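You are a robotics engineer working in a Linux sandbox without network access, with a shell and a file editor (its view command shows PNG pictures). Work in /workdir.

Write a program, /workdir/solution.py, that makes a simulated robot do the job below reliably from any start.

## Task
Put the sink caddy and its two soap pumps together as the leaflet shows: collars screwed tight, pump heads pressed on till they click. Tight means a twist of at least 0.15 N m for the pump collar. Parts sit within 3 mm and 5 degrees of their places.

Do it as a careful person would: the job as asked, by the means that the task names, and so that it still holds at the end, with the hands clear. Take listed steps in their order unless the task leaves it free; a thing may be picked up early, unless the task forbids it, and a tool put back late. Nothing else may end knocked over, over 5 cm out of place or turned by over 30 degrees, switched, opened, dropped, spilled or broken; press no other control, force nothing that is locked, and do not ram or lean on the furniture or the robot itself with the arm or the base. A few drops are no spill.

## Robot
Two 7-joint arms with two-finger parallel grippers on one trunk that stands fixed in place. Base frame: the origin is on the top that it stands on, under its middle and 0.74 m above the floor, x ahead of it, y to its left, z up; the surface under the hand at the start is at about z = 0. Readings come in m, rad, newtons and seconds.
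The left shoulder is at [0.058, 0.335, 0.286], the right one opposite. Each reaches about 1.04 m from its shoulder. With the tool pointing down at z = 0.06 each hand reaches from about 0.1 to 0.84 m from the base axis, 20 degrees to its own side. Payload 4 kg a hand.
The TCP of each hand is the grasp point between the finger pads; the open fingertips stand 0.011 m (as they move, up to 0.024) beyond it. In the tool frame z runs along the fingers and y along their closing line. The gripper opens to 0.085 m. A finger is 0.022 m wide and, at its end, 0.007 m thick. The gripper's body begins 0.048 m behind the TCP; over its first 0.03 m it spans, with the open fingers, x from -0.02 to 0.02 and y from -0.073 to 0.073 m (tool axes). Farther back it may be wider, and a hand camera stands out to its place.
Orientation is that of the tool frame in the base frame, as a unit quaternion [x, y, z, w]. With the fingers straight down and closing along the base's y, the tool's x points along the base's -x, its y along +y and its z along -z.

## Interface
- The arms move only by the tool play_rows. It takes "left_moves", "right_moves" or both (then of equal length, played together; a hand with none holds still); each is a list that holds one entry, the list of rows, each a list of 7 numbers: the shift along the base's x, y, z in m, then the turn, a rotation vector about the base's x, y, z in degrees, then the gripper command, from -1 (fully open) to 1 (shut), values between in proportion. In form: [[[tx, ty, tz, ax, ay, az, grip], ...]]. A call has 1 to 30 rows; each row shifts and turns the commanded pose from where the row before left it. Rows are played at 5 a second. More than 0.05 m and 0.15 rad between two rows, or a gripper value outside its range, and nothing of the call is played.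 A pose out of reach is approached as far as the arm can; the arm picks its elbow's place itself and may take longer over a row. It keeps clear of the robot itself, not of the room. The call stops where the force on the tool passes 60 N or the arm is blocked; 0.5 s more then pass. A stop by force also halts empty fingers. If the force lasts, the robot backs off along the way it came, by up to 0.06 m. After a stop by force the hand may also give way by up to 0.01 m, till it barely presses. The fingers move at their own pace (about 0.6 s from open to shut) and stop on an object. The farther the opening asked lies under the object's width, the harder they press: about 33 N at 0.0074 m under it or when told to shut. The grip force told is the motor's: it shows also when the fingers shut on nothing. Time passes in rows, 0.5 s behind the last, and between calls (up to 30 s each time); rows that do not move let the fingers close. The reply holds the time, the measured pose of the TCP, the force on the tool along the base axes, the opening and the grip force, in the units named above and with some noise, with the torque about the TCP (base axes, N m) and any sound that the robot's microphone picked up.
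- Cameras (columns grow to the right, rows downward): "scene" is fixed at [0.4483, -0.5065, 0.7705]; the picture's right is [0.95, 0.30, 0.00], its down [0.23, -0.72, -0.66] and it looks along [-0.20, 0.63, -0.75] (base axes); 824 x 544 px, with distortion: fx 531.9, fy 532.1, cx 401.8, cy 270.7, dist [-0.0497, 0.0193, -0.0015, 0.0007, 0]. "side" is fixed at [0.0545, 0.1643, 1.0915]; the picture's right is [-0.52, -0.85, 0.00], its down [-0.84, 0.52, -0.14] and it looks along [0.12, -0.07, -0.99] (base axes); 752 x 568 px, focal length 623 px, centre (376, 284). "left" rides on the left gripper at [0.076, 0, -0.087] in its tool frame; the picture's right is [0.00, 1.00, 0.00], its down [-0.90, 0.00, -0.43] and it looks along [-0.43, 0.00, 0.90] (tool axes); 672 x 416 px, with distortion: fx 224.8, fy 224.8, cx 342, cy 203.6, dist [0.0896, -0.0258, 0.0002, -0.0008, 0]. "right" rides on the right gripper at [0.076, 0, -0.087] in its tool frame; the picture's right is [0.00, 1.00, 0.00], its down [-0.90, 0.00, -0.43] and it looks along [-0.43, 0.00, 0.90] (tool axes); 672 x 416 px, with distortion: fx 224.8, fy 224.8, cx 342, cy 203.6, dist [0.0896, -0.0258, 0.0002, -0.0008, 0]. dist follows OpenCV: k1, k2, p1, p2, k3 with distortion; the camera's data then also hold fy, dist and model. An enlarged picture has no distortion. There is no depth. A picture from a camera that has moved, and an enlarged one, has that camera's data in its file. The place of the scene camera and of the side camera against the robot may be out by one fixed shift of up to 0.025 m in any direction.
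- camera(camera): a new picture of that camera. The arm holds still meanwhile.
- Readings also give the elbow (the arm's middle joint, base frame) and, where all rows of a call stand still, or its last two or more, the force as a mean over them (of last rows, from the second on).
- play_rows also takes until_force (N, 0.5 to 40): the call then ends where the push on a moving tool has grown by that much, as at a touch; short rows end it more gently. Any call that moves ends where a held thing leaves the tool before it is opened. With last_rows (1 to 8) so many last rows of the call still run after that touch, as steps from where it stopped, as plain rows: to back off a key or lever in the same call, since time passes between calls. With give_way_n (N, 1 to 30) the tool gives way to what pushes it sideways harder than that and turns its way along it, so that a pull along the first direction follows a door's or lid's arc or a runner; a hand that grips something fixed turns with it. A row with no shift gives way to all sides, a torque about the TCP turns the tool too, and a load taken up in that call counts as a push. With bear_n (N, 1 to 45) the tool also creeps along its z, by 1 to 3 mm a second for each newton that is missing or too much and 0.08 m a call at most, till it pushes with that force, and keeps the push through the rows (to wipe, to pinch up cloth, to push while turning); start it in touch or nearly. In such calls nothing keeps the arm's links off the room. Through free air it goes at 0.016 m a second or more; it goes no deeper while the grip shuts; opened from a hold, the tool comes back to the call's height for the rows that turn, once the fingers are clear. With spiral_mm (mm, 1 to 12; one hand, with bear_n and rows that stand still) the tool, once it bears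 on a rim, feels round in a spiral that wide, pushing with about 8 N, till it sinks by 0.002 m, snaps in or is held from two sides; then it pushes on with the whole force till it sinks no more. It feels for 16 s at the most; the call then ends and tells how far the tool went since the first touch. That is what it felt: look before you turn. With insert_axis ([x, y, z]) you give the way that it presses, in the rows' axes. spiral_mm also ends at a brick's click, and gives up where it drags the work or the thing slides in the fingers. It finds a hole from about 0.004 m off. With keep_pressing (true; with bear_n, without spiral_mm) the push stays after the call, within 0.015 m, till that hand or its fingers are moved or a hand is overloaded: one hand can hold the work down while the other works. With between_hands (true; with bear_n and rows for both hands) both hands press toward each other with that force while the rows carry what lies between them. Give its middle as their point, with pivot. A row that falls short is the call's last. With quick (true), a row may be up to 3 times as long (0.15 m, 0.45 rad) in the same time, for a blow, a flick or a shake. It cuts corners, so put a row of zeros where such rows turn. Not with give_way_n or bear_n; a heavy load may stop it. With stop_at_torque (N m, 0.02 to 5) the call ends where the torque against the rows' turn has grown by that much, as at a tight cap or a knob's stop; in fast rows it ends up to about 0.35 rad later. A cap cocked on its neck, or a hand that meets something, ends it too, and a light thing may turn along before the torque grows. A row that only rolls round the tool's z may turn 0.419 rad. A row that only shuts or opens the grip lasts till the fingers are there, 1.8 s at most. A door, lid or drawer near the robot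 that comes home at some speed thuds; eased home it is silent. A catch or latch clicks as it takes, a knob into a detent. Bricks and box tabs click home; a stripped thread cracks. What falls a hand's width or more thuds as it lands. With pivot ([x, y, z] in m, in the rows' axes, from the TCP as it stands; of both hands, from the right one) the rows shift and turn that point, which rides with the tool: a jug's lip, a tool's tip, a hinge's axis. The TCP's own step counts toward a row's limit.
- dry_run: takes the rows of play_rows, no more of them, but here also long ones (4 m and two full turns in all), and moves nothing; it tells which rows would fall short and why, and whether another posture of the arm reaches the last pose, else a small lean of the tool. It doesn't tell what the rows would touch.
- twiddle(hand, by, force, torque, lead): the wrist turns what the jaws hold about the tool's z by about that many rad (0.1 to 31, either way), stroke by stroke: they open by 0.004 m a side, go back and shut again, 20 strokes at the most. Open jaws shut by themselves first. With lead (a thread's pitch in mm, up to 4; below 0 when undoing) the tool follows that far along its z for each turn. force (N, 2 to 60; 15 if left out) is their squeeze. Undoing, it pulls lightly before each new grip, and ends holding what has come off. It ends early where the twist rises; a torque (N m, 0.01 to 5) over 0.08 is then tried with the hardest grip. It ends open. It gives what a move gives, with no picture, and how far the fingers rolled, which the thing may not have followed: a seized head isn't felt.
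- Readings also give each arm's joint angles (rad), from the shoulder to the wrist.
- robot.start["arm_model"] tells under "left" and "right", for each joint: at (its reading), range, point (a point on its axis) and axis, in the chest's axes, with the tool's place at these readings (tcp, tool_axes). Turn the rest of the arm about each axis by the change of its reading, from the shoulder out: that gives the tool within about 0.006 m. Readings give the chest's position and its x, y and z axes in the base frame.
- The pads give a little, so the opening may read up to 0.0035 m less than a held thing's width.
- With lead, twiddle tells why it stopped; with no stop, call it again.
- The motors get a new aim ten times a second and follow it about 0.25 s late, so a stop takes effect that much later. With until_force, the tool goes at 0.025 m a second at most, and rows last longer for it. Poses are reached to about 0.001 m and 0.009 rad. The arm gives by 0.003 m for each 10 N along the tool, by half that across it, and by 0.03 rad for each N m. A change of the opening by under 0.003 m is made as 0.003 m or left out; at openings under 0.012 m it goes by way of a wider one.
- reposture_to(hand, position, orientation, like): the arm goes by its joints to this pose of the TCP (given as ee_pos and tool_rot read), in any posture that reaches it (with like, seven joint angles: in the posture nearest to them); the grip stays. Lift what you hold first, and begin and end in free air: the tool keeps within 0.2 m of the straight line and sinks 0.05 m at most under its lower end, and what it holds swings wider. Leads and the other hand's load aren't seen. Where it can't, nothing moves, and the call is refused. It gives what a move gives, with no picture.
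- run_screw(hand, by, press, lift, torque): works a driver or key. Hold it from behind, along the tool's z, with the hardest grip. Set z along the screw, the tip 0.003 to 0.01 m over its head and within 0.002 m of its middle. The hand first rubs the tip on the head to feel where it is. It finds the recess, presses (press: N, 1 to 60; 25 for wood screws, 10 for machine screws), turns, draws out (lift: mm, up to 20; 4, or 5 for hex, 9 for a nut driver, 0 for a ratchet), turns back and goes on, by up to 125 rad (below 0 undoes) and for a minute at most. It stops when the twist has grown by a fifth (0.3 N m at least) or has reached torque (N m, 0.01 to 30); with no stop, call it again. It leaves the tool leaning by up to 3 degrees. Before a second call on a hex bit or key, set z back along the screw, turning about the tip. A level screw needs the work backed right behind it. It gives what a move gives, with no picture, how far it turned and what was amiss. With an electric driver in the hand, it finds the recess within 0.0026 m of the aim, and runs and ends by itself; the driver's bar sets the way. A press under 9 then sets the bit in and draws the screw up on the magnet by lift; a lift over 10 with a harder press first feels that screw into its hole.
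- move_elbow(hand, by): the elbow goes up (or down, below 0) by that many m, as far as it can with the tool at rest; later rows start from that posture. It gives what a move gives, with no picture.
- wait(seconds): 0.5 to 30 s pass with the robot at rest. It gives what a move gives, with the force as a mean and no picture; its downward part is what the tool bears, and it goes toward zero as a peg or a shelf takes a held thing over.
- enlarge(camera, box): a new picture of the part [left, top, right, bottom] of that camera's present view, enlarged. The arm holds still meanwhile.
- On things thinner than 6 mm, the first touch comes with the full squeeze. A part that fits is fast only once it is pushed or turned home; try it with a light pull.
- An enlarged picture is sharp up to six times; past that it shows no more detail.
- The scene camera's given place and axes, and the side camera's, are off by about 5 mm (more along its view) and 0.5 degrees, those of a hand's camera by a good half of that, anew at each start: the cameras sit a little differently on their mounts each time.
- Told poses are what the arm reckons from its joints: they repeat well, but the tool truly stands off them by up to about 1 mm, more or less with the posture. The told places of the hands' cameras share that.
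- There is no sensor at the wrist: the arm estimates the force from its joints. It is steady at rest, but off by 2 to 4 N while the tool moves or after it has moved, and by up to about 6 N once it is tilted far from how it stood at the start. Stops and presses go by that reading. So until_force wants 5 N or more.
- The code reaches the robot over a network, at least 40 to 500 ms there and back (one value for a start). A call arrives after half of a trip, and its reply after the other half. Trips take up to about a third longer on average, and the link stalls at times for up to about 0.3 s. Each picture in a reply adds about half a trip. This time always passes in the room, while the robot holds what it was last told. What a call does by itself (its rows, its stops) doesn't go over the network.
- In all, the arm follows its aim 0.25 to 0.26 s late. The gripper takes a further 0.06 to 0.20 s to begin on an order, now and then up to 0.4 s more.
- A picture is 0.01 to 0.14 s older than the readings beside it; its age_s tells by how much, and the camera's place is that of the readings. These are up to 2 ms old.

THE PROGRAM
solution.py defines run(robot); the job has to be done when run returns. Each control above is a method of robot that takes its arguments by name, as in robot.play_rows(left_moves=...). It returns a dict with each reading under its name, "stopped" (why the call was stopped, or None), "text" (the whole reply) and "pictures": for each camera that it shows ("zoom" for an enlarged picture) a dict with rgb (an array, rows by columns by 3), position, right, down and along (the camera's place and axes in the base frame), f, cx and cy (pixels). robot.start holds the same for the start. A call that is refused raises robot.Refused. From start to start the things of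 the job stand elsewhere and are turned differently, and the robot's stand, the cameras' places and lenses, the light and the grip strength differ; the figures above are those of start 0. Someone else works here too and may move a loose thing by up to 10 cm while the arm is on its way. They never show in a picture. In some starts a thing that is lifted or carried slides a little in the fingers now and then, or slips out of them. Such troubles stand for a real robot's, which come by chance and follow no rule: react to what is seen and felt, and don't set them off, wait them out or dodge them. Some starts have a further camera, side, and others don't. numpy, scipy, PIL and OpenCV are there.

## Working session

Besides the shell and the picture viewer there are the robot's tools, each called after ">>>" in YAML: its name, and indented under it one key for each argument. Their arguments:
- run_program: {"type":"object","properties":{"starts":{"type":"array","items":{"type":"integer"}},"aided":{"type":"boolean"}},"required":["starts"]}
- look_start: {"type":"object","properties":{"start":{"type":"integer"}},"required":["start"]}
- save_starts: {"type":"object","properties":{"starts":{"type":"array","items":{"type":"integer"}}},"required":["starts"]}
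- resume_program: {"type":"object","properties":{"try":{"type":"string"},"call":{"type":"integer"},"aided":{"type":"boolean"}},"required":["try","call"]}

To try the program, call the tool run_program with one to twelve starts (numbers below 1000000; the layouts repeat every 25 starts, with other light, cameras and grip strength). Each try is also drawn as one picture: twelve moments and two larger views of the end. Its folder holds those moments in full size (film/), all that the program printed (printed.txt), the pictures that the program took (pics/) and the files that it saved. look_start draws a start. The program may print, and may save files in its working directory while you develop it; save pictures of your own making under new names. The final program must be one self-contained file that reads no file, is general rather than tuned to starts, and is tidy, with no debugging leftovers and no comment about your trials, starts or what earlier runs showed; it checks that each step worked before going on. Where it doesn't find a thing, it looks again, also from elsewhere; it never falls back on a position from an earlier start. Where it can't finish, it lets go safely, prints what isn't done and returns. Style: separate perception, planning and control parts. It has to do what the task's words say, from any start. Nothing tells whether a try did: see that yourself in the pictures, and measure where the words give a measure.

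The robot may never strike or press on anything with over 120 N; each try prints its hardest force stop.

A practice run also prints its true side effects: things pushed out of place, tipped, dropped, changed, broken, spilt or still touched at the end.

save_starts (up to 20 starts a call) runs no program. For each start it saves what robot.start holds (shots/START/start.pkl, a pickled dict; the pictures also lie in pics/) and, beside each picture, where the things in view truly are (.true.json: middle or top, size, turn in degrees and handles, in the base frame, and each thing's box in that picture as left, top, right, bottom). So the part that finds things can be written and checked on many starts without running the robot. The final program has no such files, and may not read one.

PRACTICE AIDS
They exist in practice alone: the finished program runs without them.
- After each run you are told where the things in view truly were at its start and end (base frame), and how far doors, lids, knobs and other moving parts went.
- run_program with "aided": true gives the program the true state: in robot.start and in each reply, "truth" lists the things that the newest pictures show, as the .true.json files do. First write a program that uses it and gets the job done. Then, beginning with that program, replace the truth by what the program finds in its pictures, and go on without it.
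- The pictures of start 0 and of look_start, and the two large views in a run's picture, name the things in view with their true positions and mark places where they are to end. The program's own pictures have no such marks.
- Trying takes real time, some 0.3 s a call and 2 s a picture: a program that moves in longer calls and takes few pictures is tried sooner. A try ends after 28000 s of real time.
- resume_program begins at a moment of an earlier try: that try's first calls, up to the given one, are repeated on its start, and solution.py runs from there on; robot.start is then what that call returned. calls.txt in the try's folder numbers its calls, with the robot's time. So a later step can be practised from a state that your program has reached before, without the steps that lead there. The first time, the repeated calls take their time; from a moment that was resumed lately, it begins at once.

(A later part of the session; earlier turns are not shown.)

```bash
cd /workdir; cat src/10_geometry.py src/20_shapes.py src/30_world.py
```

```text
# ======================================================================================
# Geometry
# ======================================================================================

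UP = np.array([0.0, 0.0, 1.0])
FINGERS_DOWN = np.diag([-1.0, 1.0, -1.0])


def turn(axis, angle):
    """Rotation matrices about one axis by one angle or by an array of angles."""
    return Rotation.from_rotvec(np.multiply.outer(angle, np.asarray(axis, float))).as_matrix()


def heading(angle):
    return np.array([math.cos(angle), math.sin(angle), 0.0])


def wrap(angle, period=2 * math.pi):
    return (angle + period / 2) % period - period / 2


def unit(v):
    return v / np.maximum(np.linalg.norm(v, axis=-1, keepdims=True), 1e-12)


class Pose:
    """A rigid transform: rotation matrix R and position p."""

    def __init__(self, p=(0.0, 0.0, 0.0), R=None):
        self.p = np.array(p, float)
        self.R = np.eye(3) if R is None else np.array(R, float)

    def __matmul__(self, other):
        return Pose(self.p + self.R @ other.p, self.R @ other.R)

    def inverse(self):
        return Pose(-self.R.T @ self.p, self.R.T)

    def apply(self, points):
        return np.asarray(points, float) @ self.R.T + self.p

    def shifted(self, shift):
        return Pose(self.p + shift, self.R)

    def raised(self, height):
        return self.shifted(UP * height)

    def spun(self, angle):
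        """Turned about its own z axis."""
        return Pose(self.p, self.R @ turn(UP, angle))

    def step_to(self, other):
        """The shift and the rotation vector that lead to the other pose."""
        return other.p - self.p, Rotation.from_matrix(other.R @ self.R.T).as_rotvec()

    @property
    def yaw(self):
        return math.atan2(self.R[1, 0] - self.R[0, 1], self.R[0, 0] + self.R[1, 1])

    @property
    def lean(self):
        return math.acos(np.clip(self.R[2, 2], -1, 1))


def upright(p, yaw=0.0):
    return Pose(p, turn(UP, yaw))


def tool_axes(camera_side, pitch=0.0):
    """Fingers down with the camera toward `camera_side`; a pitch over 0 leans the wrist that way."""
    return turn(UP, camera_side + math.pi) @ FINGERS_DOWN @ turn([0, 1, 0], -pitch)


# ======================================================================================
# Arm kinematics
# ======================================================================================

class Kinematics:
    """One arm, built from the robot's own description; works on batches of poses."""

    STRAIGHTEST_ELBOW = 0.3

    def __init__(self, start, side):
        model = start["arm_model"][side]
        chest = Pose(start["chest position"], np.array(start["chest axes"]).T)
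        self.at = np.array(model["at"])
        self.limits = np.array(model["range"])
        self.points = chest.apply(model["point"])
        self.axes = unit(np.array(model["axis"]) @ chest.R.T)
        self.tcp = Pose(start[side + "_ee_pos"], Rotation.from_quat(start[side + "_tool_rot"]).as_matrix())
        self.shoulder = np.array([*self.points[0, :2], self.points[1, 2]])
        self.upper = np.linalg.norm(self.points[3] - self.points[1])
        self.fore = np.linalg.norm(self.points[5] - self.points[3])
        self.hand = np.linalg.norm(self.tcp.p - self.points[5])
        self.rest = self.forward(np.array([[0, 0.5, 0, 1.3, 0, math.pi - 1.8, 0]]))

    def forward(self, q):
        """Tool positions, tool axes, joint points and joint axes for rows of joint angles."""
        R, p = np.tile(np.eye(3), (len(q), 1, 1)), np.zeros((len(q), 3))
        points, axes = [], []
        for j in range(7):
            points.append(p + R @ self.points[j])
            axes.append(R @ self.axes[j])
            R = R @ turn(self.axes[j], q[:, j] - self.at[j])
            p = points[-1] - R @ self.points[j]
        return p + R @ self.tcp.p, R @ self.tcp.R, np.stack(points, 1), np.stack(axes, 1)

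    def _guess(self, p, R):
        """Joint angles of an arm without offsets whose elbow stands straight up."""
        _, rest_R, rest_points, rest_axes = (x[0] for x in self.rest)
        reach = p - R[:, :, 2] * self.hand - self.shoulder
        span = np.clip(np.linalg.norm(reach, axis=1), self.upper - self.fore + 0.02, self.upper + self.fore - 0.004)
        q = np.zeros((len(p), 7))
        ahead = rest_points[5] - self.shoulder
        azimuth = np.arctan2(reach[:, 1], reach[:, 0]) - math.atan2(ahead[1], ahead[0])
        q[:, 0] = wrap(azimuth * rest_axes[0, 2])
        q[:, 3] = np.arccos((span ** 2 - self.upper ** 2 - self.fore ** 2) / (2 * self.upper * self.fore))
        q[:, 1] = (np.arctan2(np.hypot(reach[:, 0], reach[:, 1]), reach[:, 2])
                   - np.arctan2(self.fore * np.sin(q[:, 3]), self.upper + self.fore * np.cos(q[:, 3])))
        _, straight, _, axes = self.forward(q)
        frame = np.stack([np.cross(axes[:, 5], axes[:, 4]), axes[:, 5], axes[:, 4]], 2)
        M = frame.transpose(0, 2, 1) @ R @ straight.transpose(0, 2, 1) @ frame
        q[:, 4] = np.arctan2(M[:, 1, 2], M[:, 0, 2])
        q[:, 5] = np.arccos(np.clip(M[:, 2, 2], -1, 1))
        q[:, 6] = np.arctan2(M[:, 2, 1], -M[:, 2, 0]) * np.sign(np.sum(axes[:, 4] * axes[:, 6], 1))
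        return q

    def _approach(self, q, p, R, free):
        """Moves the free joints by the least step toward these tool poses; gives the error before it."""
        at, axes_now, points, axes = self.forward(q)
        error = np.c_[p - at, Rotation.from_matrix(R @ axes_now.transpose(0, 2, 1)).as_rotvec()]
        J = np.concatenate([np.cross(axes, at[:, None] - points), axes], 2)[:, free]
        step = np.linalg.solve(J @ J.transpose(0, 2, 1) + 1e-5 * np.eye(len(free)), J @ error[..., None])
        q[:, free] += np.clip(step[..., 0], -0.3, 0.3)
        return np.linalg.norm(error, axis=1)

    def inverse(self, p, R):
        """Elbow-up joint angles for tool poses, and their room to the joint limits (under 0: no reach)."""
        q = self._guess(p, R)
        for _ in range(5):
            error = self._approach(q, p, R, [0, 1, 3, 4, 5, 6])
        q = wrap(q)
        room = np.minimum(q - self.limits[:, 0], self.limits[:, 1] - q)
        room[:, 3] = np.minimum(room[:, 3], q[:, 3] - self.STRAIGHTEST_ELBOW)
        return q, np.where(error < 0.002, room.min(1), -1.0)

    def drift(self, path):
        """How far the joints would stray from a path of joint angles if only the tool were led along it."""
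        q, strayed = path[:1].copy(), 0.0
        for wanted, p, R in zip(path, *self.forward(path)[:2]):
            self._approach(q, p[None], R[None], list(range(7)))
            strayed = np.abs(q[0] - wanted).max()
        return strayed

    def solve(self, pose):
        q, room = self.inverse(pose.p[None], pose.R[None])
        return q[0], room[0]


# ======================================================================================
# Shapes of the parts and of the robot
# ======================================================================================

BALL = unit(np.array([step for step in itertools.product((-1, 0, 1), repeat=3) if any(step)], float))
FOOT, SIDE, TOP = (0, 0, -1), (1, 0, 0), (0, 0, 1)


def outside(*excess):
    """Signed distance to a convex solid, from the distances past each of its bounds."""
    return np.sqrt(sum(np.maximum(e, 0) ** 2 for e in excess)) + np.minimum(functools.reduce(np.maximum, excess), 0)


def stations(length, spacing):
    """Evenly spread shares of a line of this length."""
    count = max(2, round(length / spacing))
    return (np.arange(count) + 0.5) / count


class Drum:
    """A round section about the z axis, whose radius goes from `radius` at its foot to `top`."""

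    def __init__(self, low, high, radius, top=None):
        self.low, self.high, self.radius, self.top = low, high, radius, top or radius
        self.taper = (self.radius - self.top) / (high - low)

    def distance(self, p):
        radius = self.radius - self.taper * np.clip(p[..., 2] - self.low, 0, self.high - self.low)
        return outside((np.hypot(p[..., 0], p[..., 1]) - radius) / math.hypot(1, self.taper),
                       np.abs(p[..., 2] - (self.low + self.high) / 2) - (self.high - self.low) / 2)

    def ring(self, angles, share):
        radius = self.radius + share * (self.top - self.radius)
        return np.stack(np.broadcast_arrays(radius * np.cos(angles), radius * np.sin(angles),
                                            self.low + share * (self.high - self.low)), -1)

    def corners(self, count=8):
        shares = np.linspace(0, 1, 2 + int((self.high - self.low) / 0.025))
        return self.ring(np.arange(count)[:, None] * 2 * math.pi / count, shares).reshape(-1, 3)

    def hull(self):
        return self.corners(24)

    def lines(self, eye, spacing, hollow=False):
        """Points, directions and crispness along the lines that the solid can show to an eye."""
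        for share, radius in ((0, self.radius), (1, self.top)):
            angles = 2 * math.pi * stations(2 * math.pi * radius, min(spacing, radius / 2))
            mouth = hollow and share == (2 * eye[2] > self.low + self.high)
            yield self.ring(angles, share), np.c_[-np.sin(angles), np.cos(angles), 0 * angles], 1 + mouth
        grazing = (self.radius - self.taper * (eye[2] - self.low)) / max(math.hypot(*eye[:2]), 1e-9)
        if abs(grazing) < 0.98 and not hollow:
            for side in (-1, 1):
                angle = math.atan2(eye[1], eye[0]) + side * math.acos(grazing)
                yield (self.ring(angle, stations(self.high - self.low, spacing)),
                       unit(self.ring(angle, 1) - self.ring(angle, 0)), 1)


class Block:
    """A box between two opposite corners, with its edges rounded by `rounding`."""

    def __init__(self, low, high, rounding=0.0):
        self.low, self.high, self.rounding = np.array(low, float), np.array(high, float), rounding
        self.middle, self.half = (self.low + self.high) / 2, (self.high - self.low) / 2 - rounding

    def distance(self, p):
        return outside(*(np.abs(p[..., k] - self.middle[k]) - self.half[k] for k in range(3))) - self.rounding

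    def hull(self):
        return (self.middle + self.half * np.sign(BALL[np.all(BALL != 0, 1), None]) + self.rounding * BALL).reshape(-1, 3)

    def corners(self):
        steps = [np.linspace(a, b, 2 + int((b - a) / 0.03)) for a, b in zip(self.low, self.high)]
        grid = np.stack(np.meshgrid(*steps), -1).reshape(-1, 3)
        return grid[((grid == self.low) | (grid == self.high)).sum(1) >= 2]

    def lines(self, eye, spacing, hollow=False):
        for axis, along in enumerate(np.eye(3)):
            for signs in ((1, 1), (1, -1), (-1, 1), (-1, -1)):
                corner = np.insert(np.array(signs, float), axis, 0)
                core = self.middle + corner * self.half
                toward = (eye - core) * np.abs(corner)
                normal = unit(np.cross(along, toward))
                normal = normal * np.sign(normal @ corner) + toward * self.rounding / (toward @ toward)
                grazed = np.all(normal * corner >= 0)
                shares = 2 * stations(2 * self.half[axis], spacing) - 1
                points = core + self.rounding * unit(normal if grazed else corner) + np.outer(shares, along * self.half)
                yield points, along, 1 + (hollow and corner[2] > 0) if grazed or not self.rounding else 0


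class Placed:
    """A solid moved to a pose."""

    def __init__(self, solid, pose):
        self.solid, self.pose = solid, pose

    def distance(self, p):
        return self.solid.distance((p - self.pose.p) @ self.pose.R)

    def hull(self):
        return self.pose.apply(self.solid.hull())

    def corners(self):
        return self.pose.apply(self.solid.corners())

    def lines(self, eye, spacing, hollow=False):
        for points, along, crispness in self.solid.lines(self.pose.inverse().apply(eye), spacing, hollow):
            yield self.pose.apply(points), along @ self.pose.R.T, crispness


def turned(*profile):
    """The drums of a turned form, from (height, radius) pairs in millimetres."""
    return [Drum(a[0] / 1000, b[0] / 1000, a[1] / 1000, b[1] / 1000) for a, b in zip(profile, profile[1:]) if b[0] > a[0]]


class Shape:
    """A kind of part, standing on the origin of its own frame.

    `pieces` gives its solids by colour and `hollows` what is cut out of them. `repeats` is how often it
    looks the same in one turn about z (0: it is round). The fingers take it across `width`, reaching
    down to one of the heights in `holds`. It can lie on the table with one of `undersides` pointing down.
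    """

    def __init__(self, name, pieces, hollows=(), repeats=0, width=None, holds=(), undersides=(FOOT,)):
        self.name, self.hollows, self.repeats, self.width, self.holds = name, hollows, repeats, width, holds
        self.undersides = undersides
        self.solids = [solid for solids in pieces.values() for solid in solids]
        self.colours = [colour for colour, solids in pieces.items() for _ in solids]
        self.hulls = [solid.hull() for solid in self.solids]
        self.corners = np.unique(np.concatenate([solid.corners() for solid in self.solids]).round(5), axis=0)
        self.height = self.corners[:, 2].max()
        self.middle = UP * self.height / 2
        self.extent = np.linalg.norm(self.corners - self.middle, axis=1).max() + 0.002

    def distance(self, p):
        return functools.reduce(np.minimum, (solid.distance(p) for solid in self.solids))

    def contains(self, p, depth=0.0002):
        inside = self.distance(p) < -depth
        for hollow in self.hollows:
            inside[inside] = hollow.distance(p[inside] - UP * depth) > depth
        return inside

    def turns(self, count=36):
        """The turns about z that leave the part looking the same."""
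        return np.arange(self.repeats or count) * 2 * math.pi / (self.repeats or count)

    def rests(self):
        """The poses in which it rests on the table with its middle over the origin."""
        turns = [Rotation.align_vectors([-UP], [down])[0].as_matrix() for down in self.undersides]
        return [Pose([*-(R @ self.middle)[:2], -(np.concatenate(self.hulls) @ R[2]).min()], R) for R in turns]

    def flesh(self):
        """For each colour, a few points spread through the pieces of that colour that no other colour covers."""
        points = np.random.default_rng(0).uniform(self.corners.min(0), self.corners.max(0), (20000, 3))
        within = {colour: np.min([s.distance(points) for s, c in zip(self.solids, self.colours) if c == colour], 0)
                  for colour in self.colours}
        covered = np.sum([distance < 0.006 for distance in within.values()], 0) > 1
        flesh = {colour: points[(distance < -0.0015) & ~covered][:12] for colour, distance in within.items()}
        return {colour: points for colour, points in flesh.items() if len(points)}


class Group(Shape):
    """Several shapes that stand together, each at its pose."""

    def __init__(self, members, repeats):
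        self.members, pieces = members, {}
        for shape, pose in members:
            for colour, solid in zip(shape.colours, shape.solids):
                pieces.setdefault(colour, []).append(Placed(solid, pose))
        hollows = [Placed(hollow, pose) for shape, pose in members for hollow in shape.hollows]
        super().__init__(members[0][0].name, pieces, hollows, repeats=repeats)

    def contains(self, p, depth=0.0002):
        return np.any([shape.contains((p - pose.p) @ pose.R, depth) for shape, pose in self.members], 0)


def bottle(colour):
    body = Block((-0.0261, -0.0261, 0), (0.0261, 0.0261, 0.086), 0.0045)
    return Shape(colour + " bottle", {colour: [body, *turned((86, 12), (92, 12), (93, 13.1), (103, 13.1), (104, 12))]},
                 turned((70, 9.7), (104, 9.7)), repeats=4, width=0.052, holds=(0.060, 0.048), undersides=(FOOT, SIDE))


POCKET = 0.076
CADDY = Shape("caddy", {"grey": [Block((-0.116, -0.04, 0), (0.116, 0.04, 0.036), 0.004)]},
              [Block((x - 0.027, -0.027, 0.008), (x + 0.027, 0.027, 0.036)) for x in (-POCKET, POCKET)]
              + turned((8, 27), (36, 27)), repeats=2, width=0.08, holds=(0.008,))
AMBER_BOTTLE = bottle("amber")
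GREEN_BOTTLE = bottle("green")
BARREL = Shape("barrel", {"white": turned((0, 2.55), (55, 2.55), (62, 8.7), (94.5, 8.7), (94.5, 12.5), (96.6, 12.5),
                                          (96.6, 8.65), (107.3, 8.65))},
               turned((64, 6.6), (107.3, 6.6)), width=0.0175, holds=(0.099,), undersides=((1, 0, -0.105),))
SPRING = Shape("spring", {"steel": turned((0, 5.8), (25.5, 5.8))}, turned((0, 5), (25.5, 5)),
               width=0.012, holds=(0.014,), undersides=(FOOT, SIDE))
PLUNGER = Shape("plunger", {"white": turned((0, 6.2), (11.8, 6.2)), "black": turned((11.8, 4), (53.4, 4), (54.3, 3.1))},
                width=0.008, holds=(0.030, 0.039), undersides=(FOOT, (1, 0, 0.05)))
COLLAR = Shape("collar", {"black": turned((0, 16.6), (16, 16.6), (16, 16.2), (26.3, 16.2), (30, 14))},
               turned((0, 14), (28, 14), (28, 4.65), (30, 4.65)), width=0.033, holds=(0.008,), undersides=(FOOT, SIDE, TOP))
HEAD = Shape("head", {"black": [*turned((0, 11), (11.5, 11), (15.6, 13), (22, 13), (23.7, 11.55)),
                                Block((0.008, -0.0039, 0.0154), (0.04, 0.0039, 0.0222), 0.0012)]},
             turned((0, 5.6), (1.5, 4.2), (11, 4.2)), repeats=1, width=0.026, holds=(0.004,),
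             undersides=(FOOT, TOP, (0.23, 0.97, -0.13), (0.23, -0.97, -0.13)))
CUP = Shape("cup", {"mirror": turned((0, 26), (47.6, 26))}, turned((2, 24.2), (47.6, 24.2)),
            width=0.052, holds=(0.035, 0.02), undersides=(FOOT, SIDE, TOP))
BRUSH = Shape("brush", {"wood": turned((0, 21.4), (28, 18.6), (28, 21), (37.2, 21), (43.8, 10.8), (56.2, 10.8),
                                       (63.3, 16.5), (72.5, 16.5), (80, 12))},
              width=0.0325, holds=(0.058,), undersides=(FOOT, (1, 0, 0.05)))
STAND = Shape("stand", {"wood": [Block((-0.09, -0.03, 0), (0.09, 0.03, 0.01)), Block((0, -0.022, 0), (0.088, 0.022, 0.076)),
                                 Block((-0.084, -0.022, 0), (-0.004, 0.022, 0.024))]}, repeats=1)
STAND_SEATS = [(BARREL, Pose((0.022, 0, 0.018))), (BARREL, Pose((0.0665, 0, 0.018))),
               (PLUNGER, Pose((-0.0245, 0, 0.014))), (PLUNGER, Pose((-0.0645, 0, 0.014)))]
FULL_STAND = Group([(STAND, Pose()), *STAND_SEATS], repeats=1)

WIDEST_OPENING = 0.085
FINGERTIP_BALLS = 10
PAD_EDGES = np.array([
    [(11, 49.0, -25.5), (11, 49.0, 4.5)], [(11, 44.0, -25.5), (11, 44.0, 4.5)], [(11, 42.5, -25.5), (11, 42.5, 4.5)],
    [(-11, 42.5, -23.0), (-11, 42.5, 4.5)], [(-5, 42.5, 11.0), (5, 42.5, 11.0)], [(10, 42.5, -26.5), (-2, 42.5, -26.5)],
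    [(11, 44.2, -26.5), (11, 48.6, -26.5)], [(11, 43.0, 7.45), (11, 48.0, 7.45)]]) / 1000


def fingertip(opening):
    """How far the fingertips stand beyond the TCP at this opening."""
    return 0.0244 - 0.057 * (1 - math.sqrt(1 - ((opening / 2 - 0.006) / 0.057) ** 2))


@functools.lru_cache(maxsize=32)
def hand_balls(opening):
    """Balls (x, y, z, radius, least gap) in the tool frame that cover the hand, the fingertips first."""
    tip, y = fingertip(opening), opening / 2
    elbow = (0.060 + 0.08 * opening, -0.063 - 0.34 * opening)
    ends, balls = [], [(0, 0, -0.069, 0.02, 0.003), (0, 0, -0.115, 0.04, 0.006), (0.08, 0, -0.099, 0.024, 0.006),
                       (0.05, 0, -0.11, 0.02, 0.006), (-0.046, 0, -0.105, 0.024, 0.004)]
    balls += [(0, 0, z, 0.045, 0.008) for z in (-0.15, -0.19, -0.23, -0.27)]
    for side in (-1, 1):
        ends += [(x, side * (y + 0.0035), tip - 0.0035, 0.0035, 0.0007) for x in (-0.0075, 0, 0.0075)]
        balls += [(0, side * 0.025, -0.08, 0.02, 0.003), (0.06, side * 0.025, -0.153, 0.026, 0.006)]
        for x in (-1, 1):
            ends += [(x * 0.005, side * (y + 0.007), tip - 0.013, 0.007, 0.001)]
            balls += [(x * 0.005, side * (y + 0.007), tip - back, 0.007, 0.001) for back in (0.023, 0.033)]
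            balls += [(x * 0.01, side * (y + 0.02), tip - 0.046, 0.012, 0.002),
                      (x * 0.008, side * (y / 2 + 0.01), -0.045, 0.012, 0.002),
                      (x * 0.008, side * (y + 0.02 + elbow[0]) / 2, (tip - 0.046 + elbow[1]) / 2, 0.012, 0.002),
                      (x * 0.008, side * (elbow[0] - 0.003), elbow[1], 0.012, 0.002)]
    return np.array(ends + balls)


def rod_distance(p, a, b):
    """Distance to the line from a to b."""
    a, along = np.asarray(a, float), np.subtract(b, a)
    share = np.clip((p - a) @ along / (along @ along), 0, 1)
    return np.linalg.norm(p - a - share[..., None] * along, axis=-1)


TRUNK = Shape("trunk", {"grey": [Drum(0, 0.085, 0.05), Block((-0.115, -0.03, 0.08), (0.07, 0.03, 0.13))]})
MAST = ((0, 0, 0.1), (-0.215, 0, 1.0), 0.018)
LINK_RADIUS = 0.047


# ======================================================================================
# What is known of the room
# ======================================================================================

class Part:
    """One thing, on the table or in its `carrier`. While it is not `known`, `pose` is where it last was."""

    def __init__(self, shape, pose=None, carrier=None):
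        self.shape, self.carrier = shape, carrier
        self.pose, self.known = pose or Pose(), pose is not None

    @property
    def middle(self):
        return self.pose.apply(self.shape.middle)

    @property
    def top(self):
        return self.pose.apply(UP * self.shape.height)

    @property
    def corners(self):
        return self.pose.apply(self.shape.corners)

    @property
    def carriers(self):
        """What it sits in, what that sits in, and so on down to the table."""
        return [self.carrier, *self.carrier.carriers] if self.carrier else []

    @property
    def exposed(self):
        """Its corners that stand out of its carriers."""
        corners = self.corners
        for carrier in self.carriers:
            corners = corners[carrier.distance(corners) > -0.001]
        return corners

    def distance(self, points):
        return self.shape.distance((points - self.pose.p) @ self.pose.R)


class World:
    """The parts, the robot's fixed body and a map of whatever else stands around."""

    def __init__(self, shoulders, room, parts=()):
        self.shoulders, self.room, self.parts = shoulders, room, list(parts)

    def of_shape(self, shape):
        return [part for part in self.parts if part.shape is shape]

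    @property
    def placed(self):
        return [part for part in self.parts if part.known]

    def family(self, part):
        """A part and all that it carries."""
        return [part, *(rider for rider in self.parts if part in rider.carriers)]

    def move(self, part, pose):
        """Notes that a part, with all that it carries, is at this pose."""
        change = pose @ part.pose.inverse()
        for member in self.family(part):
            member.pose, member.known = pose if member is part else change @ member.pose, True

    def lose(self, part):
        for member in self.family(part):
            member.known = False

    def detach(self, part):
        """Notes that a part has left its carrier for an unknown place."""
        part.carrier = None
        self.lose(part)

    def with_riders(self, part):
        """The shape of a part together with all that it carries."""
        members = [(member.shape, part.pose.inverse() @ member.pose) for member in self.family(part)]
        return Group(members, repeats=1) if len(members) > 1 else part.shape

    def robot_distance(self, points):
        distances = [TRUNK.distance(points), rod_distance(points, *MAST[:2]) - MAST[2]]
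        for shoulder in self.shoulders:
            distances.append(rod_distance(points, shoulder * [1, 1, 0], shoulder) - LINK_RADIUS)
            distances.append(np.linalg.norm(points - shoulder, axis=-1) - 0.075)
        return np.minimum.reduce(distances)

    def part_distance(self, points, ignore=(), within=0.1):
        """Distance to the nearest part; exact where it is under `within`."""
        nearest = np.full(points.shape[:-1], within)
        low = np.flatnonzero(points[..., 2] < 0.2 + within)
        flat, near_table = nearest.reshape(-1), points.reshape(-1, 3)[low]
        for part in self.placed:
            if part in ignore:
                continue
            offset = near_table - part.middle
            close = np.einsum("ij,ij->i", offset, offset) < (part.shape.extent + within) ** 2
            flat[low[close]] = np.minimum(flat[low[close]], part.distance(near_table[close]))
        return nearest

    def distance(self, points, ignore=()):
        """Distance to the nearest obstacle other than the table, less a margin for what is known roughly."""
        return np.minimum.reduce([self.part_distance(points, ignore), self.robot_distance(points) - 0.006,
                                  self.room.distance(points) - 0.004])
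```

```bash
cd /workdir; cat src/73_handling.py
```

```text
# ======================================================================================
# Control: taking, fitting and leaving parts
# ======================================================================================

class Blocked(Trouble):
    """The held part would not go into its seat."""


class Handling:
    """The robot's skills, each guided by sight and checked by touch."""

    PECKS = (0.0, 0.0, 0.0015, -0.0015, 0.003, -0.003)
    TIGHT = 0.25
    THREAD_LEAD = 3

    def __init__(self, world, planner, eyes, inspector):
        self.world, self.planner, self.eyes, self.inspector = world, planner, eyes, inspector
        self.parked, self.dock = set(), None

    # ---- getting about ----

    def travel(self, arm, goal):
        self.parked.discard(arm)
        route = self.planner.route(arm, goal)
        try:
            if route is None:
                raise OutOfReach(f"the {arm.side} arm has no free way there")
            arm.follow(route, goal)
        except OutOfReach:
            self.planner.refuse(arm, goal)
            raise

    def park(self, arm):
        for pose in () if arm in self.parked else self.planner.parking(arm):
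            with contextlib.suppress(OutOfReach):
                self.travel(arm, pose)
                self.parked.add(arm)
                return

    def enter(self, dock):
        """Brings the hand over a dock, with the other arm out of its way."""
        self.park(self.planner.other(dock.arm))
        self.planner.working = dock.arm
        self.travel(dock.arm, dock.hover)
        self.dock = dock

    def rise_to(self, height):
        """Draws the hand out along its dock's way, slowly while it is close to the seat."""
        dock, arm = self.dock, self.dock.arm
        straight = dock.above(min(height, dock.depth)).p[2] - arm.pose.p[2]
        if straight > 0.001:
            arm.move(arm.pose.raised(straight), step=0.012)
        if height > dock.depth:
            arm.move(dock.above(height))

    def withdraw(self):
        """Brings the hand back to free air from the dock that it is at."""
        if self.dock:
            if not self.dock.arm.held and self.dock.arm.squeeze == 1:
                self.dock.arm.set_opening(self.dock.width + RELEASE_PLAY)
            self.rise_to(self.dock.rise)
            self.dock = None

    # ---- aiming ----

    def clear_view(self, part):
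        """The height over the dock from which the camera sees the part's top past the fingertips."""
        tips = self.dock.tool.apply(pad_centre(self.dock.width))[2] - 0.008
        return min(part.corners[:, 2].max() - tips + 0.012 + 0.85 * self.dock.width, self.dock.rise)

    def sight(self, part, earlier=(), **leeway):
        """Measures a part from a close picture and any earlier ones, and gives them all."""
        arm = self.dock.arm
        pictures = [*earlier, self.eyes.close(arm, part.exposed)]
        if self.inspector.measure(part, pictures, 0.0015 if any(earlier) else 0.003, **leeway) is False:
            self.planner.refuse(arm, self.dock.hover)
            self.inspector.give_up(part)
            raise Trouble(f"the {part.shape.name} is not where it was")
        return pictures

    def reach_for(self, part, dock, opening):
        """Lowers the open hand around a part."""
        arm = dock.arm
        arm.set_opening(opening)
        self.enter(dock)
        pictures = self.sight(part)
        dock.follow(part.pose)
        arm.move(dock.above(self.clear_view(part)))
        self.sight(part, pictures, least=0.42)
        dock.follow(part.pose)
        over = max(part.corners[:, 2].max() - dock.tool.apply(pad_centre(dock.width))[2] + 0.016, 0.01)
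        arm.settle(dock.above(over))
        if arm.feel(dock.above(min(over, dock.depth)), dock.tool, force=8, step=0.005):
            self.planner.refuse(arm, dock.tool)
            raise Trouble(f"the fingers met something beside the {part.shape.name}")

    def grip(self, part):
        dock, arm = self.dock, self.dock.arm
        arm.set_opening(0)
        if abs(arm.opening - dock.width) > 0.004:
            self.planner.refuse(arm, dock.tool)
            raise Trouble(f"the fingers did not close on the {part.shape.name}")
        arm.held, arm.in_hand = part, dock.in_hand.shifted((dock.tool.p - arm.pose.p) @ arm.pose.R * [1, 0, 1])
        arm.span, arm.sounds = dock.width, ""
        part.known, part.carrier = False, None

    def release(self, pose, carrier=None):
        part = self.dock.arm.let_go()
        part.carrier = carrier
        self.world.move(part, pose)
        self.dock.arm.set_opening(self.dock.width + RELEASE_PLAY)
        return part

    # ---- taking and leaving ----

    def take(self, part, dock):
        self.reach_for(part, dock, dock.width + FINGER_PLAY)
        self.grip(part)
        self.withdraw()

    def push(self, part, dock, way):
        """Pushes a part along the table with shut fingers. It may roll, so it has to be looked for afterwards."""
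        self.reach_for(part, dock, PUSHING_OPENING)
        dock.arm.feel(dock.tool.shifted(way), force=8, step=0.005)
        part.pose, dock.tool = part.pose.shifted(dock.arm.pose.p - dock.tool.p), dock.arm.pose
        self.world.lose(part)
        self.withdraw()

    def bring(self, arm, berth):
        """Carries the held part over a berth; tells whether the arm can leave it there."""
        docks = self.planner.puts(arm, arm.in_hand, arm.span, berth)
        if docks:
            self.enter(docks[0])
        return bool(docks)

    def check_hold(self, pose):
        """Aims the held part at a pose, as it sits in the fingers now. A spring's coils would mislead the fit."""
        arm = self.dock.arm
        if arm.held.shape is not SPRING:
            self.inspector.measure_held(arm)
        self.dock.reseat(pose, arm.in_hand)

    def set_down(self, arm, berths):
        """Leaves the held part on the table, at the first of the berths that the arm can reach."""
        berth = next((berth for berth in berths if self.bring(arm, berth)), None)
        if not berth:
            raise Trouble(f"there is no room to put the {arm.held.shape.name} down")
        self.check_hold(berth.pose)
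        arm.move(self.dock.above(0.02), step=0.02)
        arm.feel(self.dock.above(-0.003 if berth.shape is SPRING else -0.008))
        self.release(berth.pose)
        self.withdraw()

    def aim_at(self, step):
        """Measures the step's guide from beside the held part and from right over it."""
        dock, arm, guide = self.dock, self.dock.arm, step.guide.part
        aside = dock.hover.shifted(-0.035 * heading(math.atan2(*(dock.tool.R @ [0.076, 0, -0.1])[1::-1])))
        self.rise_to(dock.rise)
        if guide.shape is not CADDY and np.isfinite(self.planner.strain(arm, [aside], arm.opening, arm.load)[0]):
            arm.move(aside)
        pictures = {part: self.sight(part) for part in dict.fromkeys([step.carrier, guide])}
        dock.reseat(step.seat, arm.in_hand)
        arm.move(dock.above(step.depth + 0.045))
        for part, earlier in pictures.items():
            self.sight(part, earlier)
        self.check_hold(step.seat)

    def fit(self, arm, step):
        """Puts the held part into its seat, trying a little to either side where it catches."""
        if not self.bring(arm, step.berth):
            raise Blocked(f"the {step.name} cannot be fitted as it is held")
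        way_in = {SPRING: self.drop_in, COLLAR: self.slip_over, HEAD: self.press_on}.get(step.shape, self.slide_in)
        for peck in self.PECKS:
            self.aim_at(step)
            self.dock.reseat(step.seat.shifted(peck * np.cross(UP, arm.pose.R[:, 1])), arm.in_hand)
            if way_in(step):
                pose = upright(arm.carried.p, self.dock.pose.yaw)
                step.part = self.release(step.home if step.shape in (SPRING, HEAD, CUP) else pose, step.carrier)
                return
        self.planner.refuse(arm, self.dock.tool)
        raise Blocked(f"the {step.name} does not go in")

    def lower(self, start, end, **touch):
        """Feels down between two heights over the seat, and gives the height at which the part has stopped."""
        dock, arm = self.dock, self.dock.arm
        if start:
            arm.settle(dock.above(start))
        arm.feel(arm.pose.raised(dock.above(end).p[2] - arm.pose.p[2]), **touch)
        return arm.carried.p[2] - dock.pose.p[2]

    def slide_in(self, step):
        """For a part that goes in until it stands, or until the hand has no room to follow it."""
        end = 0.0 if step.sinks else -0.01
        left = self.lower(step.depth + 0.006, end, step=0.003)
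        if left < -0.009 and step.shape is PLUNGER:
            for spring in self.world.family(step.carrier)[1:]:
                self.world.detach(spring)
            raise Blocked(f"there is no spring under the {step.name}")
        if left > 0.005 and step.guide.shape is CADDY:
            self.dock.arm.wiggle_in()
            left = self.lower(None, end, step=0.003)
        return left < 0.005

    def drop_in(self, step):
        """For the spring, which is let go once it is well inside the barrel; any touch means that it is not."""
        dock, arm = self.dock, self.dock.arm
        arm.settle(dock.above(step.depth + 0.014))
        return not arm.feel(dock.tool, force=5, step=0.002)

    def slip_over(self, step):
        """For the collar: over the plunger's rod first, and then onto the bottle's neck."""
        dock, arm = self.dock, self.dock.arm
        if self.lower(step.depth + 0.006, 0.018, step=0.003) > 0.021:
            return False
        dock.reseat(Pose([*step.carrier.top[:2], dock.pose.p[2]], dock.pose.R), arm.in_hand)
        return self.lower(0.012, -0.006, step=0.002) < 0.0035

    def press_on(self, step):
        """For the head, which goes onto the rod and is pressed till it clicks."""
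        if self.lower(step.depth + 0.006, 0.0, step=0.002) > 0.0105:
            return False
        self.press_home()
        return True

    def press_home(self):
        arm = self.dock.arm
        for force in (12, 18, 26):
            if "snap" not in arm.sounds:
                arm.feel(arm.pose.raised(-0.016), force=force, step=0.001)

    # ---- finishing ----

    def confirm(self, step):
        """Looks, while drawing back, whether a part sits in its seat. A spring is out of sight there."""
        part, seen = step.part, None
        for height in () if part.shape is SPRING else (self.clear_view(part), self.dock.rise):
            self.rise_to(height)
            seen = self.inspector.measure(part, [self.eyes.close(self.dock.arm, part.exposed)], 0.002, height=0.003)
            if seen:
                break
        self.withdraw()
        if seen is False:
            self.world.detach(part)
        if seen is False or not step.holds(part):
            step.part = None
            raise Trouble(f"the {step.name} is not in its seat")

    def straighten(self, step):
        """Takes hold of a head where it sits, turns its spout to the front and presses it home."""
        head = step.part
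        dock, _ = self.planner.best_pick(head, step.berth)
        if not dock:
            raise Trouble(f"no hand can get at the {step.name}")
        self.reach_for(head, dock, HEAD.width + FINGER_PLAY)
        self.grip(head)
        arm = dock.arm
        dock.reseat(Pose(dock.pose.p, turn(UP, step.home.yaw - dock.pose.yaw) @ dock.pose.R), arm.in_hand)
        arm.settle(dock.tool)
        if dock.pose.p[2] > step.home.p[2] + 0.002:
            self.press_home()
        self.release(step.home, step.carrier)

    def screw(self, step):
        """Turns a collar, stroke by stroke, until it is tight."""
        collar = step.part
        dock, stroke = min((self.planner.stroke(arm, collar, SCREWING_OPENING) for arm in self.planner.arms),
                           key=lambda choice: choice[0].cost + 0.3 * (choice[0].arm is not self.planner.working))
        if not np.isfinite(dock.cost):
            raise Trouble(f"no hand can turn the {step.name}")
        arm = dock.arm
        self.reach_for(collar, dock, SCREWING_OPENING)
        start = Pose([*dock.tool.p[:2], step.carrier.top[2] + fingertip(COLLAR.width)], dock.tool.R)
        turned = 0.0
        while turned < 10 * math.pi:
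            rolled, stopped = arm.twist(stroke, self.TIGHT, self.THREAD_LEAD)
            turned += rolled
            if stopped:
                break
            arm.roll(-rolled)
            arm.settle(start)
        self.dock.tool = arm.pose
        if not stopped or "torque" not in stopped:
            raise Trouble(f"the {step.name} does not get tight: {stopped}")
        self.world.move(collar, collar.pose.raised(step.home.p[2] - collar.pose.p[2]))
```

```bash
cd /workdir; cat src/75_job.py src/62_leaflet.py
```

```text
# ======================================================================================
# The job
# ======================================================================================

class Stuck(Trouble):
    """All means of finding or taking a part have been tried once."""


class Job:
    """Works through the leaflet, checks each step, and sets right what goes wrong on the way."""

    PATIENCE = 15

    def __init__(self, robot):
        self.robot = robot
        self.arms = [Arm(robot, side) for side in ("left", "right")]
        self.world = World([arm.kinematics.shoulder for arm in self.arms], Room(), kit())
        self.planner = Planner(self.world, self.arms)
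        self.eyes = Eyes(robot, self.arms, self.world)
        self.inspector = Inspector(self.eyes, self.world)
        self.hands = Handling(self.world, self.planner, self.eyes, self.inspector)
        self.survey = Survey(self.world, self.planner, self.eyes)
        self.caddy, = self.world.of_shape(CADDY)
        self.steps, self.site = leaflet(self.caddy), None

    @property
    def holder(self):
        return next((arm for arm in self.arms if arm.held), None)

    @property
    def lost(self):
        """The parts whose place is unknown and does not follow from that of a carrier."""
        held = [arm.held for arm in self.arms]
        return [part for part in self.world.parts if not part.known and not part.carrier and part not in held]

    # ---- looking ----

    def look(self, arm, fallen):
        """Looks for the lost parts from where a hand is."""
        if not arm.held and (arm.squeeze == -1 or np.isfinite(self.planner.strain(arm, [arm.pose], WIDEST_OPENING)[0])):
            arm.set_opening(WIDEST_OPENING)
            if arm not in self.eyes.calibrated:
                self.eyes.calibrate(arm)
        scan = self.eyes.scan(arm)
        self.survey.note(scan.picture)
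        for part in self.lost:
            for seat, carrier in self.seats_near(part):
                if not part.known:
                    self.inspector.look_into(arm, scan, part, seat, carrier)
        self.inspector.look_for(arm, scan, self.lost, fallen)

    def seats_near(self, part):
        """The empty seats, each with its carrier, that are near to where a lost part last was."""
        stand, = self.world.of_shape(STAND)
        seats = [(stand.pose @ seat, stand) for shape, seat in STAND_SEATS if shape is part.shape]
        seats += [(step.seat if step.shape is COLLAR else step.home, step.carrier) for step in self.steps
                  if step.shape is part.shape is not SPRING and all(lower.part for lower in step.below)]
        taken = [other.pose.p for other in self.world.of_shape(part.shape) if other.known]
        return [(seat, carrier) for seat, carrier in seats
                if carrier.known and math.dist(seat.p[:2], part.pose.p[:2]) < 0.06 and self.world.room.field is not None
                and all(math.dist(seat.p[:2], p[:2]) > 0.01 for p in taken)]

    def look_from_elsewhere(self, interest, wanted, fallen, least=5.0):
        """Takes the best new view that an arm can get to; tells whether there was one."""
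        for arm, pose in itertools.islice(self.survey.best_views(interest, wanted, least), 6):
            with contextlib.suppress(OutOfReach):
                self.hands.travel(arm, pose)
                self.look(arm, fallen)
                return True
        return False

    def explore(self):
        """Finds the parts and maps what else stands around them."""
        for arm in self.arms:
            self.look(arm, fallen=False)
        for wanted in (2, 4):
            self.inspector.begin_anew()
            while self.lost and self.look_from_elsewhere(1.0, wanted, fallen=wanted > 2, least=10 / wanted):
                pass
        if self.lost:
            raise Trouble("not found: " + ", ".join(part.shape.name for part in self.lost))
        while self.look_from_elsewhere(ramp(self.survey.distance_from(self.world.parts), 0.28, 0.14), 2, False, least=12):
            pass
        self.world.room.carve(self.world.placed)

    def search(self):
        """Looks for lost parts, first around where they last were and then all over the table."""
        self.survey.begin_anew()
        self.inspector.begin_anew()
        self.look(self.planner.working or self.arms[0], fallen=True)
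        for reach, wanted, views in ((0.12, 3, 4), (0.35, 2, 5), (2.0, 2, 8)):
            self.inspector.begin_anew()
            for _ in range(views):
                interest = self.lost and np.exp(-(self.survey.distance_from(self.lost) / reach) ** 2)
                if not self.lost or not self.look_from_elsewhere(interest, wanted, fallen=True, least=1.0):
                    break
        self.world.room.carve(self.world.placed)
        for spring, step in itertools.product(self.lost, self.steps):
            if spring.shape is step.shape is SPRING and not step.part and math.dist(step.seat.p[:2], spring.pose.p[:2]) < 0.02:
                spring.carrier = step.carrier
                self.world.move(spring, step.home)
        if self.lost:
            self.inspector.phantoms.clear()
            raise Stuck("not found again: " + ", ".join(part.shape.name for part in self.lost))

    # ---- the steps ----

    def place_caddy(self):
        """Chooses the caddy's front, moves it if the arms cannot work well where it stands, and makes room."""
        self.put_aside()
        for arm in self.arms:
            self.planner.parking(arm)
        site = Site(self.planner)
        cost, pose = site.as_it_stands()
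        for _ in range(3 * (cost > site.GOOD + 2)):
            pick, berth = site.elsewhere(cost - 1)
            if pick:
                self.hands.take(self.caddy, pick)
                self.hands.set_down(pick.arm, [berth])
                cost, pose = site.as_it_stands()
            if pick or np.isfinite(cost) or not self.clear_around(self.caddy):
                break
        self.world.move(self.caddy, pose)
        for move in site.clearances():
            self.shift(*move)
        self.site = pose

    def shift(self, part, pick, stop):
        """Takes a part and puts it down elsewhere on the table."""
        self.hands.take(part, pick)
        self.hands.set_down(pick.arm, itertools.chain([stop], self.planner.resting_places(part, stop.pose.p)))

    def clear_around(self, part):
        """Moves a neighbour out of the hands' way to a part; tells whether there was one to move."""
        move = self.planner.clearing(part)
        if move:
            self.shift(*move)
        return bool(move)

    def push_clear(self, part):
        """Pushes a part on the table to where the hands have room; tells whether there was a way to."""
        shove = None if part.carrier else self.planner.shove(part)
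        if shove:
            self.hands.push(part, *shove)
            self.search()
        return bool(shove)

    def spares(self, step):
        """The parts that may serve for a step; one that is stuck in the step's seat has to be the one."""
        fitted = [other.part for other in self.steps]
        parts = [part for part in self.world.of_shape(step.shape) if part not in fitted]
        return [part for part in parts if part.carrier is step.carrier] or parts

    def fetch(self, step):
        """Takes a part for the step into a hand that can fit it, by way of the table if need be."""
        parts = self.spares(step)
        for _ in range(8):
            part, (pick, _) = min(((part, self.planner.best_pick(part, step.berth)) for part in parts), key=lambda x: x[1][1])
            if pick:
                return self.hands.take(part, pick)
            detours = ((part, *self.planner.detour(part, step.berth, self.planner.picks(part))) for part in parts)
            move = next((move for move in detours if move[1]), None)
            if move:
                self.shift(*move)
            elif not any(remedy(part) for remedy in (self.clear_around, self.push_clear) for part in parts):
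                break
        self.inspector.give_up(parts[0])
        raise Stuck(f"no hand can get at the {step.name}")

    def put_aside(self):
        arm = self.holder
        if arm:
            self.hands.set_down(arm, self.planner.resting_places(arm.held, arm.pose.p))

    def perform(self, step):
        """Fits a step's part, unless it has dropped into its seat, and finishes it."""
        if self.holder and self.holder.held.shape is not step.shape:
            self.put_aside()
        step.part = step.part or next((part for part in self.spares(step) if part.carrier and step.holds(part)), None)
        if not step.part:
            if not self.holder:
                self.fetch(step)
            try:
                self.hands.fit(self.holder, step)
            except Blocked:
                self.hands.withdraw()
                self.put_aside()
                raise
            self.hands.confirm(step)
        if step.shape is COLLAR:
            self.hands.screw(step)
            self.hands.confirm(step)
        if step.shape is HEAD and not step.is_home:
            self.hands.straighten(step)
            self.hands.confirm(step)
        if not step.is_home:
            raise Trouble(f"the {step.name} is not right home")
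        step.done = True

    def next_step(self):
        """Does the first step that is not done, which may be one whose part has left its seat again."""
        for step in self.steps:
            if step.part and not step.part.carrier:
                step.part, step.done = None, False
        if len(self.world.family(self.caddy)) == 1 and not (self.site and math.dist(self.site.p, self.caddy.pose.p) < 0.01
                                                            and self.site.R[:, 0] @ self.caddy.pose.R[:, 0] > 0.99):
            self.place_caddy()
        self.perform(next(step for step in self.steps if not step.done))

    def persist(self, action):
        """Repeats an action until it has worked, looking first for whatever has gone astray."""
        patience = self.PATIENCE
        while patience > 0:
            try:
                self.hands.withdraw()
                if self.lost:
                    self.search()
                return action()
            except (Trouble, self.robot.Refused) as trouble:
                print(f"Setback: {trouble}.")
                patience -= 5 if isinstance(trouble, Stuck) else 1
                if isinstance(trouble, Slipped):
                    self.arms[0].rest(2)
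        raise Trouble("too many setbacks")

    def carry_out(self):
        self.explore()
        for _ in range(2 * len(self.steps)):
            if not all(step.done for step in self.steps):
                self.persist(self.next_step)

    def stand_clear(self):
        """Puts down whatever is still held and takes both hands away."""
        for action in (self.hands.withdraw, self.put_aside, self.hands.withdraw,
                       *(functools.partial(self.hands.park, arm) for arm in self.arms)):
            with contextlib.suppress(Trouble, self.robot.Refused):
                action()


def run(robot):
    job = Job(robot)
    try:
        job.carry_out()
    except Exception as trouble:
        print(f"Cannot go on: {trouble}.")
    job.stand_clear()
    undone = [step.name for step in job.steps if not step.done]
    print("Not done: " + ", ".join(undone) if undone else "All steps are done.")


# ======================================================================================
# Planning: the leaflet and where to build it
# ======================================================================================

SCREWING_OPENING = 0.05


def kit():
    """All that belongs to the job, the larger things first; where any of it is, is not known yet."""
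    stand = Part(STAND)
    riders = [Part(shape, carrier=stand) for shape, _ in STAND_SEATS]
    for rider, (_, seat) in zip(riders, STAND_SEATS):
        rider.pose = seat
    loose = (AMBER_BOTTLE, GREEN_BOTTLE, BRUSH, CUP, HEAD, HEAD, COLLAR, COLLAR, SPRING, SPRING)
    return [Part(CADDY), stand, *riders, *map(Part, loose)]


class Step:
    """A part that goes `depth` down into or over the top of its `guide`, an earlier step's part, `along` the
    guide's length. Once let go, or screwed down, it `sinks` some more."""

    def __init__(self, shape, guide=None, depth=0.0, along=0.0, sinks=0.0):
        self.shape, self.guide, self.depth, self.along, self.sinks = shape, guide, depth, along, sinks
        self.part, self.done = None, False

    @property
    def below(self):
        """The steps that this one stands on, from the caddy up."""
        return [*self.guide.below, self.guide] if self.guide else []

    @property
    def name(self):
        bottle = [step.shape.name for step in self.below if step.along]
        return " for the ".join([self.shape.name, *bottle])

    @property
    def seat(self):
        """The pose at which the part is let go. The spouts point to the caddy's front."""
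        guide, yaw = self.guide.part, self.below[0].part.pose.yaw
        if self.shape is HEAD:
            yaw += wrap(self.below[1].part.pose.yaw - yaw, math.pi / 2) / 2 - math.pi / 2
        return upright(guide.pose.apply([self.along, 0, guide.shape.height]) - UP * self.depth, yaw)

    @property
    def berth(self):
        return Berth(self.shape, self.seat, self.depth + 0.008)

    @property
    def carrier(self):
        return self.below[1].part if self.shape is COLLAR else self.guide.part

    @property
    def home(self):
        """The pose at which the part ends."""
        return self.seat.raised(-self.sinks)

    def holds(self, part):
        """Whether a part sits in the seat, though it may still have to be screwed or pressed down."""
        offset = part.middle - self.home.apply(self.shape.middle)
        proud = 0.016 if self.shape in (COLLAR, HEAD) else 0.004
        return math.hypot(*offset[:2]) < 0.006 and offset[2] < proud and part.pose.lean < 0.3

    @property
    def is_home(self):
        askew = self.shape is HEAD and abs(wrap(self.part.pose.yaw - self.home.yaw)) > math.radians(2.5)
        return self.part.middle[2] - self.home.apply(self.shape.middle)[2] < 0.004 and not askew


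def leaflet(caddy):
    """The steps in the leaflet's order: amber on the left, green on the right, seen from the front."""
    base = Step(CADDY)
    base.part = caddy
    bottles = [Step(AMBER_BOTTLE, base, 0.028, along=-POCKET), Step(GREEN_BOTTLE, base, 0.028, along=POCKET)]
    barrels = [Step(BARREL, bottle, 0.094) for bottle in bottles]
    springs = [Step(SPRING, barrel, 0.011, sinks=0.032) for barrel in barrels]
    plungers = [Step(PLUNGER, barrel, 0.017) for barrel in barrels]
    collars = [Step(COLLAR, plunger, 0.053, sinks=0.01) for plunger in plungers]
    heads = [Step(HEAD, plunger, 0.014) for plunger in plungers]
    cup = Step(CUP, base, 0.014, sinks=0.014)
    return [*bottles, *barrels, *springs, *plungers, *collars, *heads, cup, Step(BRUSH, cup, 0.046)]


class Site:
    """Judges places for the caddy by how well the arms could do every step there."""

    GOOD = 3.0

    def __init__(self, planner):
        self.planner, self.arms, self.world = planner, planner.arms, planner.world
        self.caddy, = self.world.of_shape(CADDY)

    def rehearsal(self, pose, bystanders):
        """Each step for a caddy at this pose, with a planner for a world in which the steps before it are done."""
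        caddy = Part(CADDY, pose)
        planner = Planner(World(self.world.shoulders, self.world.room, [caddy, *bystanders]), self.arms)
        planner.aside = self.planner.aside
        for step in leaflet(caddy):
            yield step, planner
            step.part = Part(step.shape, step.home)
            planner.world.parts.append(step.part)

    def cost(self, pose):
        """The cost of the most awkward step, with a share of that of all steps."""
        costs = [0.0]
        for step, planner in self.rehearsal(pose, self.world.of_shape(STAND)):
            if step.along:
                collar = Part(COLLAR, pose @ Pose((step.along, 0, 0.109)))
                costs.append(min(planner.stroke(arm, collar, SCREWING_OPENING)[0].cost for arm in self.arms))
            if max(costs) == np.inf:
                break
            costs.append(np.inf)
            for pitch in PITCHES[:5]:
                holds = [grasp(step.shape, step.shape.holds[0], pitch, side).inverse()
                         for side in (0, math.pi)[:1 + (step.shape is HEAD)]]
                if costs[-1] > 0.8 + 1.2 * abs(pitch):
                    puts = [dock for arm in self.arms for hold in holds
                            for dock in planner.puts(arm, hold, step.shape.width, step.berth)]
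                    costs[-1] = min([costs[-1], *(dock.cost for dock in puts)])
        return max(costs) + 0.2 * np.mean(costs)

    def clearances(self):
        """Moves (part, pick, berth) for loose parts that no hand could take any more once it is their turn."""
        bystanders = [part for part in self.world.parts if part is not self.caddy]
        for step, planner in self.rehearsal(self.caddy.pose, bystanders):
            for part in self.world.of_shape(step.shape):
                if not part.carrier and self.caddy.distance(part.middle) < 0.3 and not planner.picks(part):
                    pick, stop = planner.detour(part, step.berth, self.planner.picks(part))
                    if pick:
                        yield part, pick, stop

    def as_it_stands(self):
        """The cost of building where the caddy is, and its pose with the better of its long sides as the front."""
        return min(((self.cost(pose), pose) for pose in (self.caddy.pose, self.caddy.pose.spun(math.pi))), key=lambda x: x[0])

    def open_places(self):
        """Free poses for the caddy, the more promising first: roomy, well within reach and not far away."""
        room = self.world.room
        below = self.world.distance(room.ground + UP * 0.015, (self.caddy,)) * grown(room.hull, -3)
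        above = np.minimum(room.distance(room.ground + UP * 0.21), self.world.robot_distance(room.ground + UP * 0.25))
        reach = np.min([np.abs(np.linalg.norm((room.ground - s)[..., :2], axis=-1) - 0.42) for s in self.world.shoulders], 0)
        ease = ramp(above, 0.06, 0.16) * ramp(reach, 0.22, 0.12)
        spots = room.ground[::2, ::2][below[::2, ::2] > 0.05]
        places = []
        for yaw in np.arange(12) * math.pi / 12:
            clearance = room.at(below, spots[:, None] + upright(0 * UP, yaw).apply(CADDY.corners)).min(1)
            merit = (room.at(ease, spots + POCKET * heading(yaw)) * room.at(ease, spots - POCKET * heading(yaw))
                     + 12 * np.minimum(clearance, 0.045) - 0.4 * np.linalg.norm(spots - self.caddy.pose.p, axis=1))
            places.append(np.c_[spots, np.full(len(spots), yaw), merit][clearance > 0.015])
        places = np.concatenate(places)
        while len(places):
            best = places[places[:, 4].argmax()]
            yield upright(best[:3], best[3])
            places = places[np.linalg.norm(places[:, :3] - best[:3], axis=1) + 0.1 * np.abs(wrap(places[:, 3] - best[3], math.pi)) > 0.05]

    def elsewhere(self, limit):
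        """A pick and a free berth for the caddy that costs less than the limit, or (None, None)."""
        picks = self.planner.picks(self.caddy)
        best = (None, None)
        for pose in itertools.islice(self.open_places(), 20 * bool(picks)):
            berth = Berth(CADDY, pose)
            pick, _ = self.planner.best_pick(self.caddy, berth, picks)
            cost = min(self.cost(pose.spun(a)) for a in (0, math.pi)) if pick else np.inf
            if cost < limit:
                best, limit = (pick, berth), cost
            if limit < self.GOOD:
                break
        return best
```

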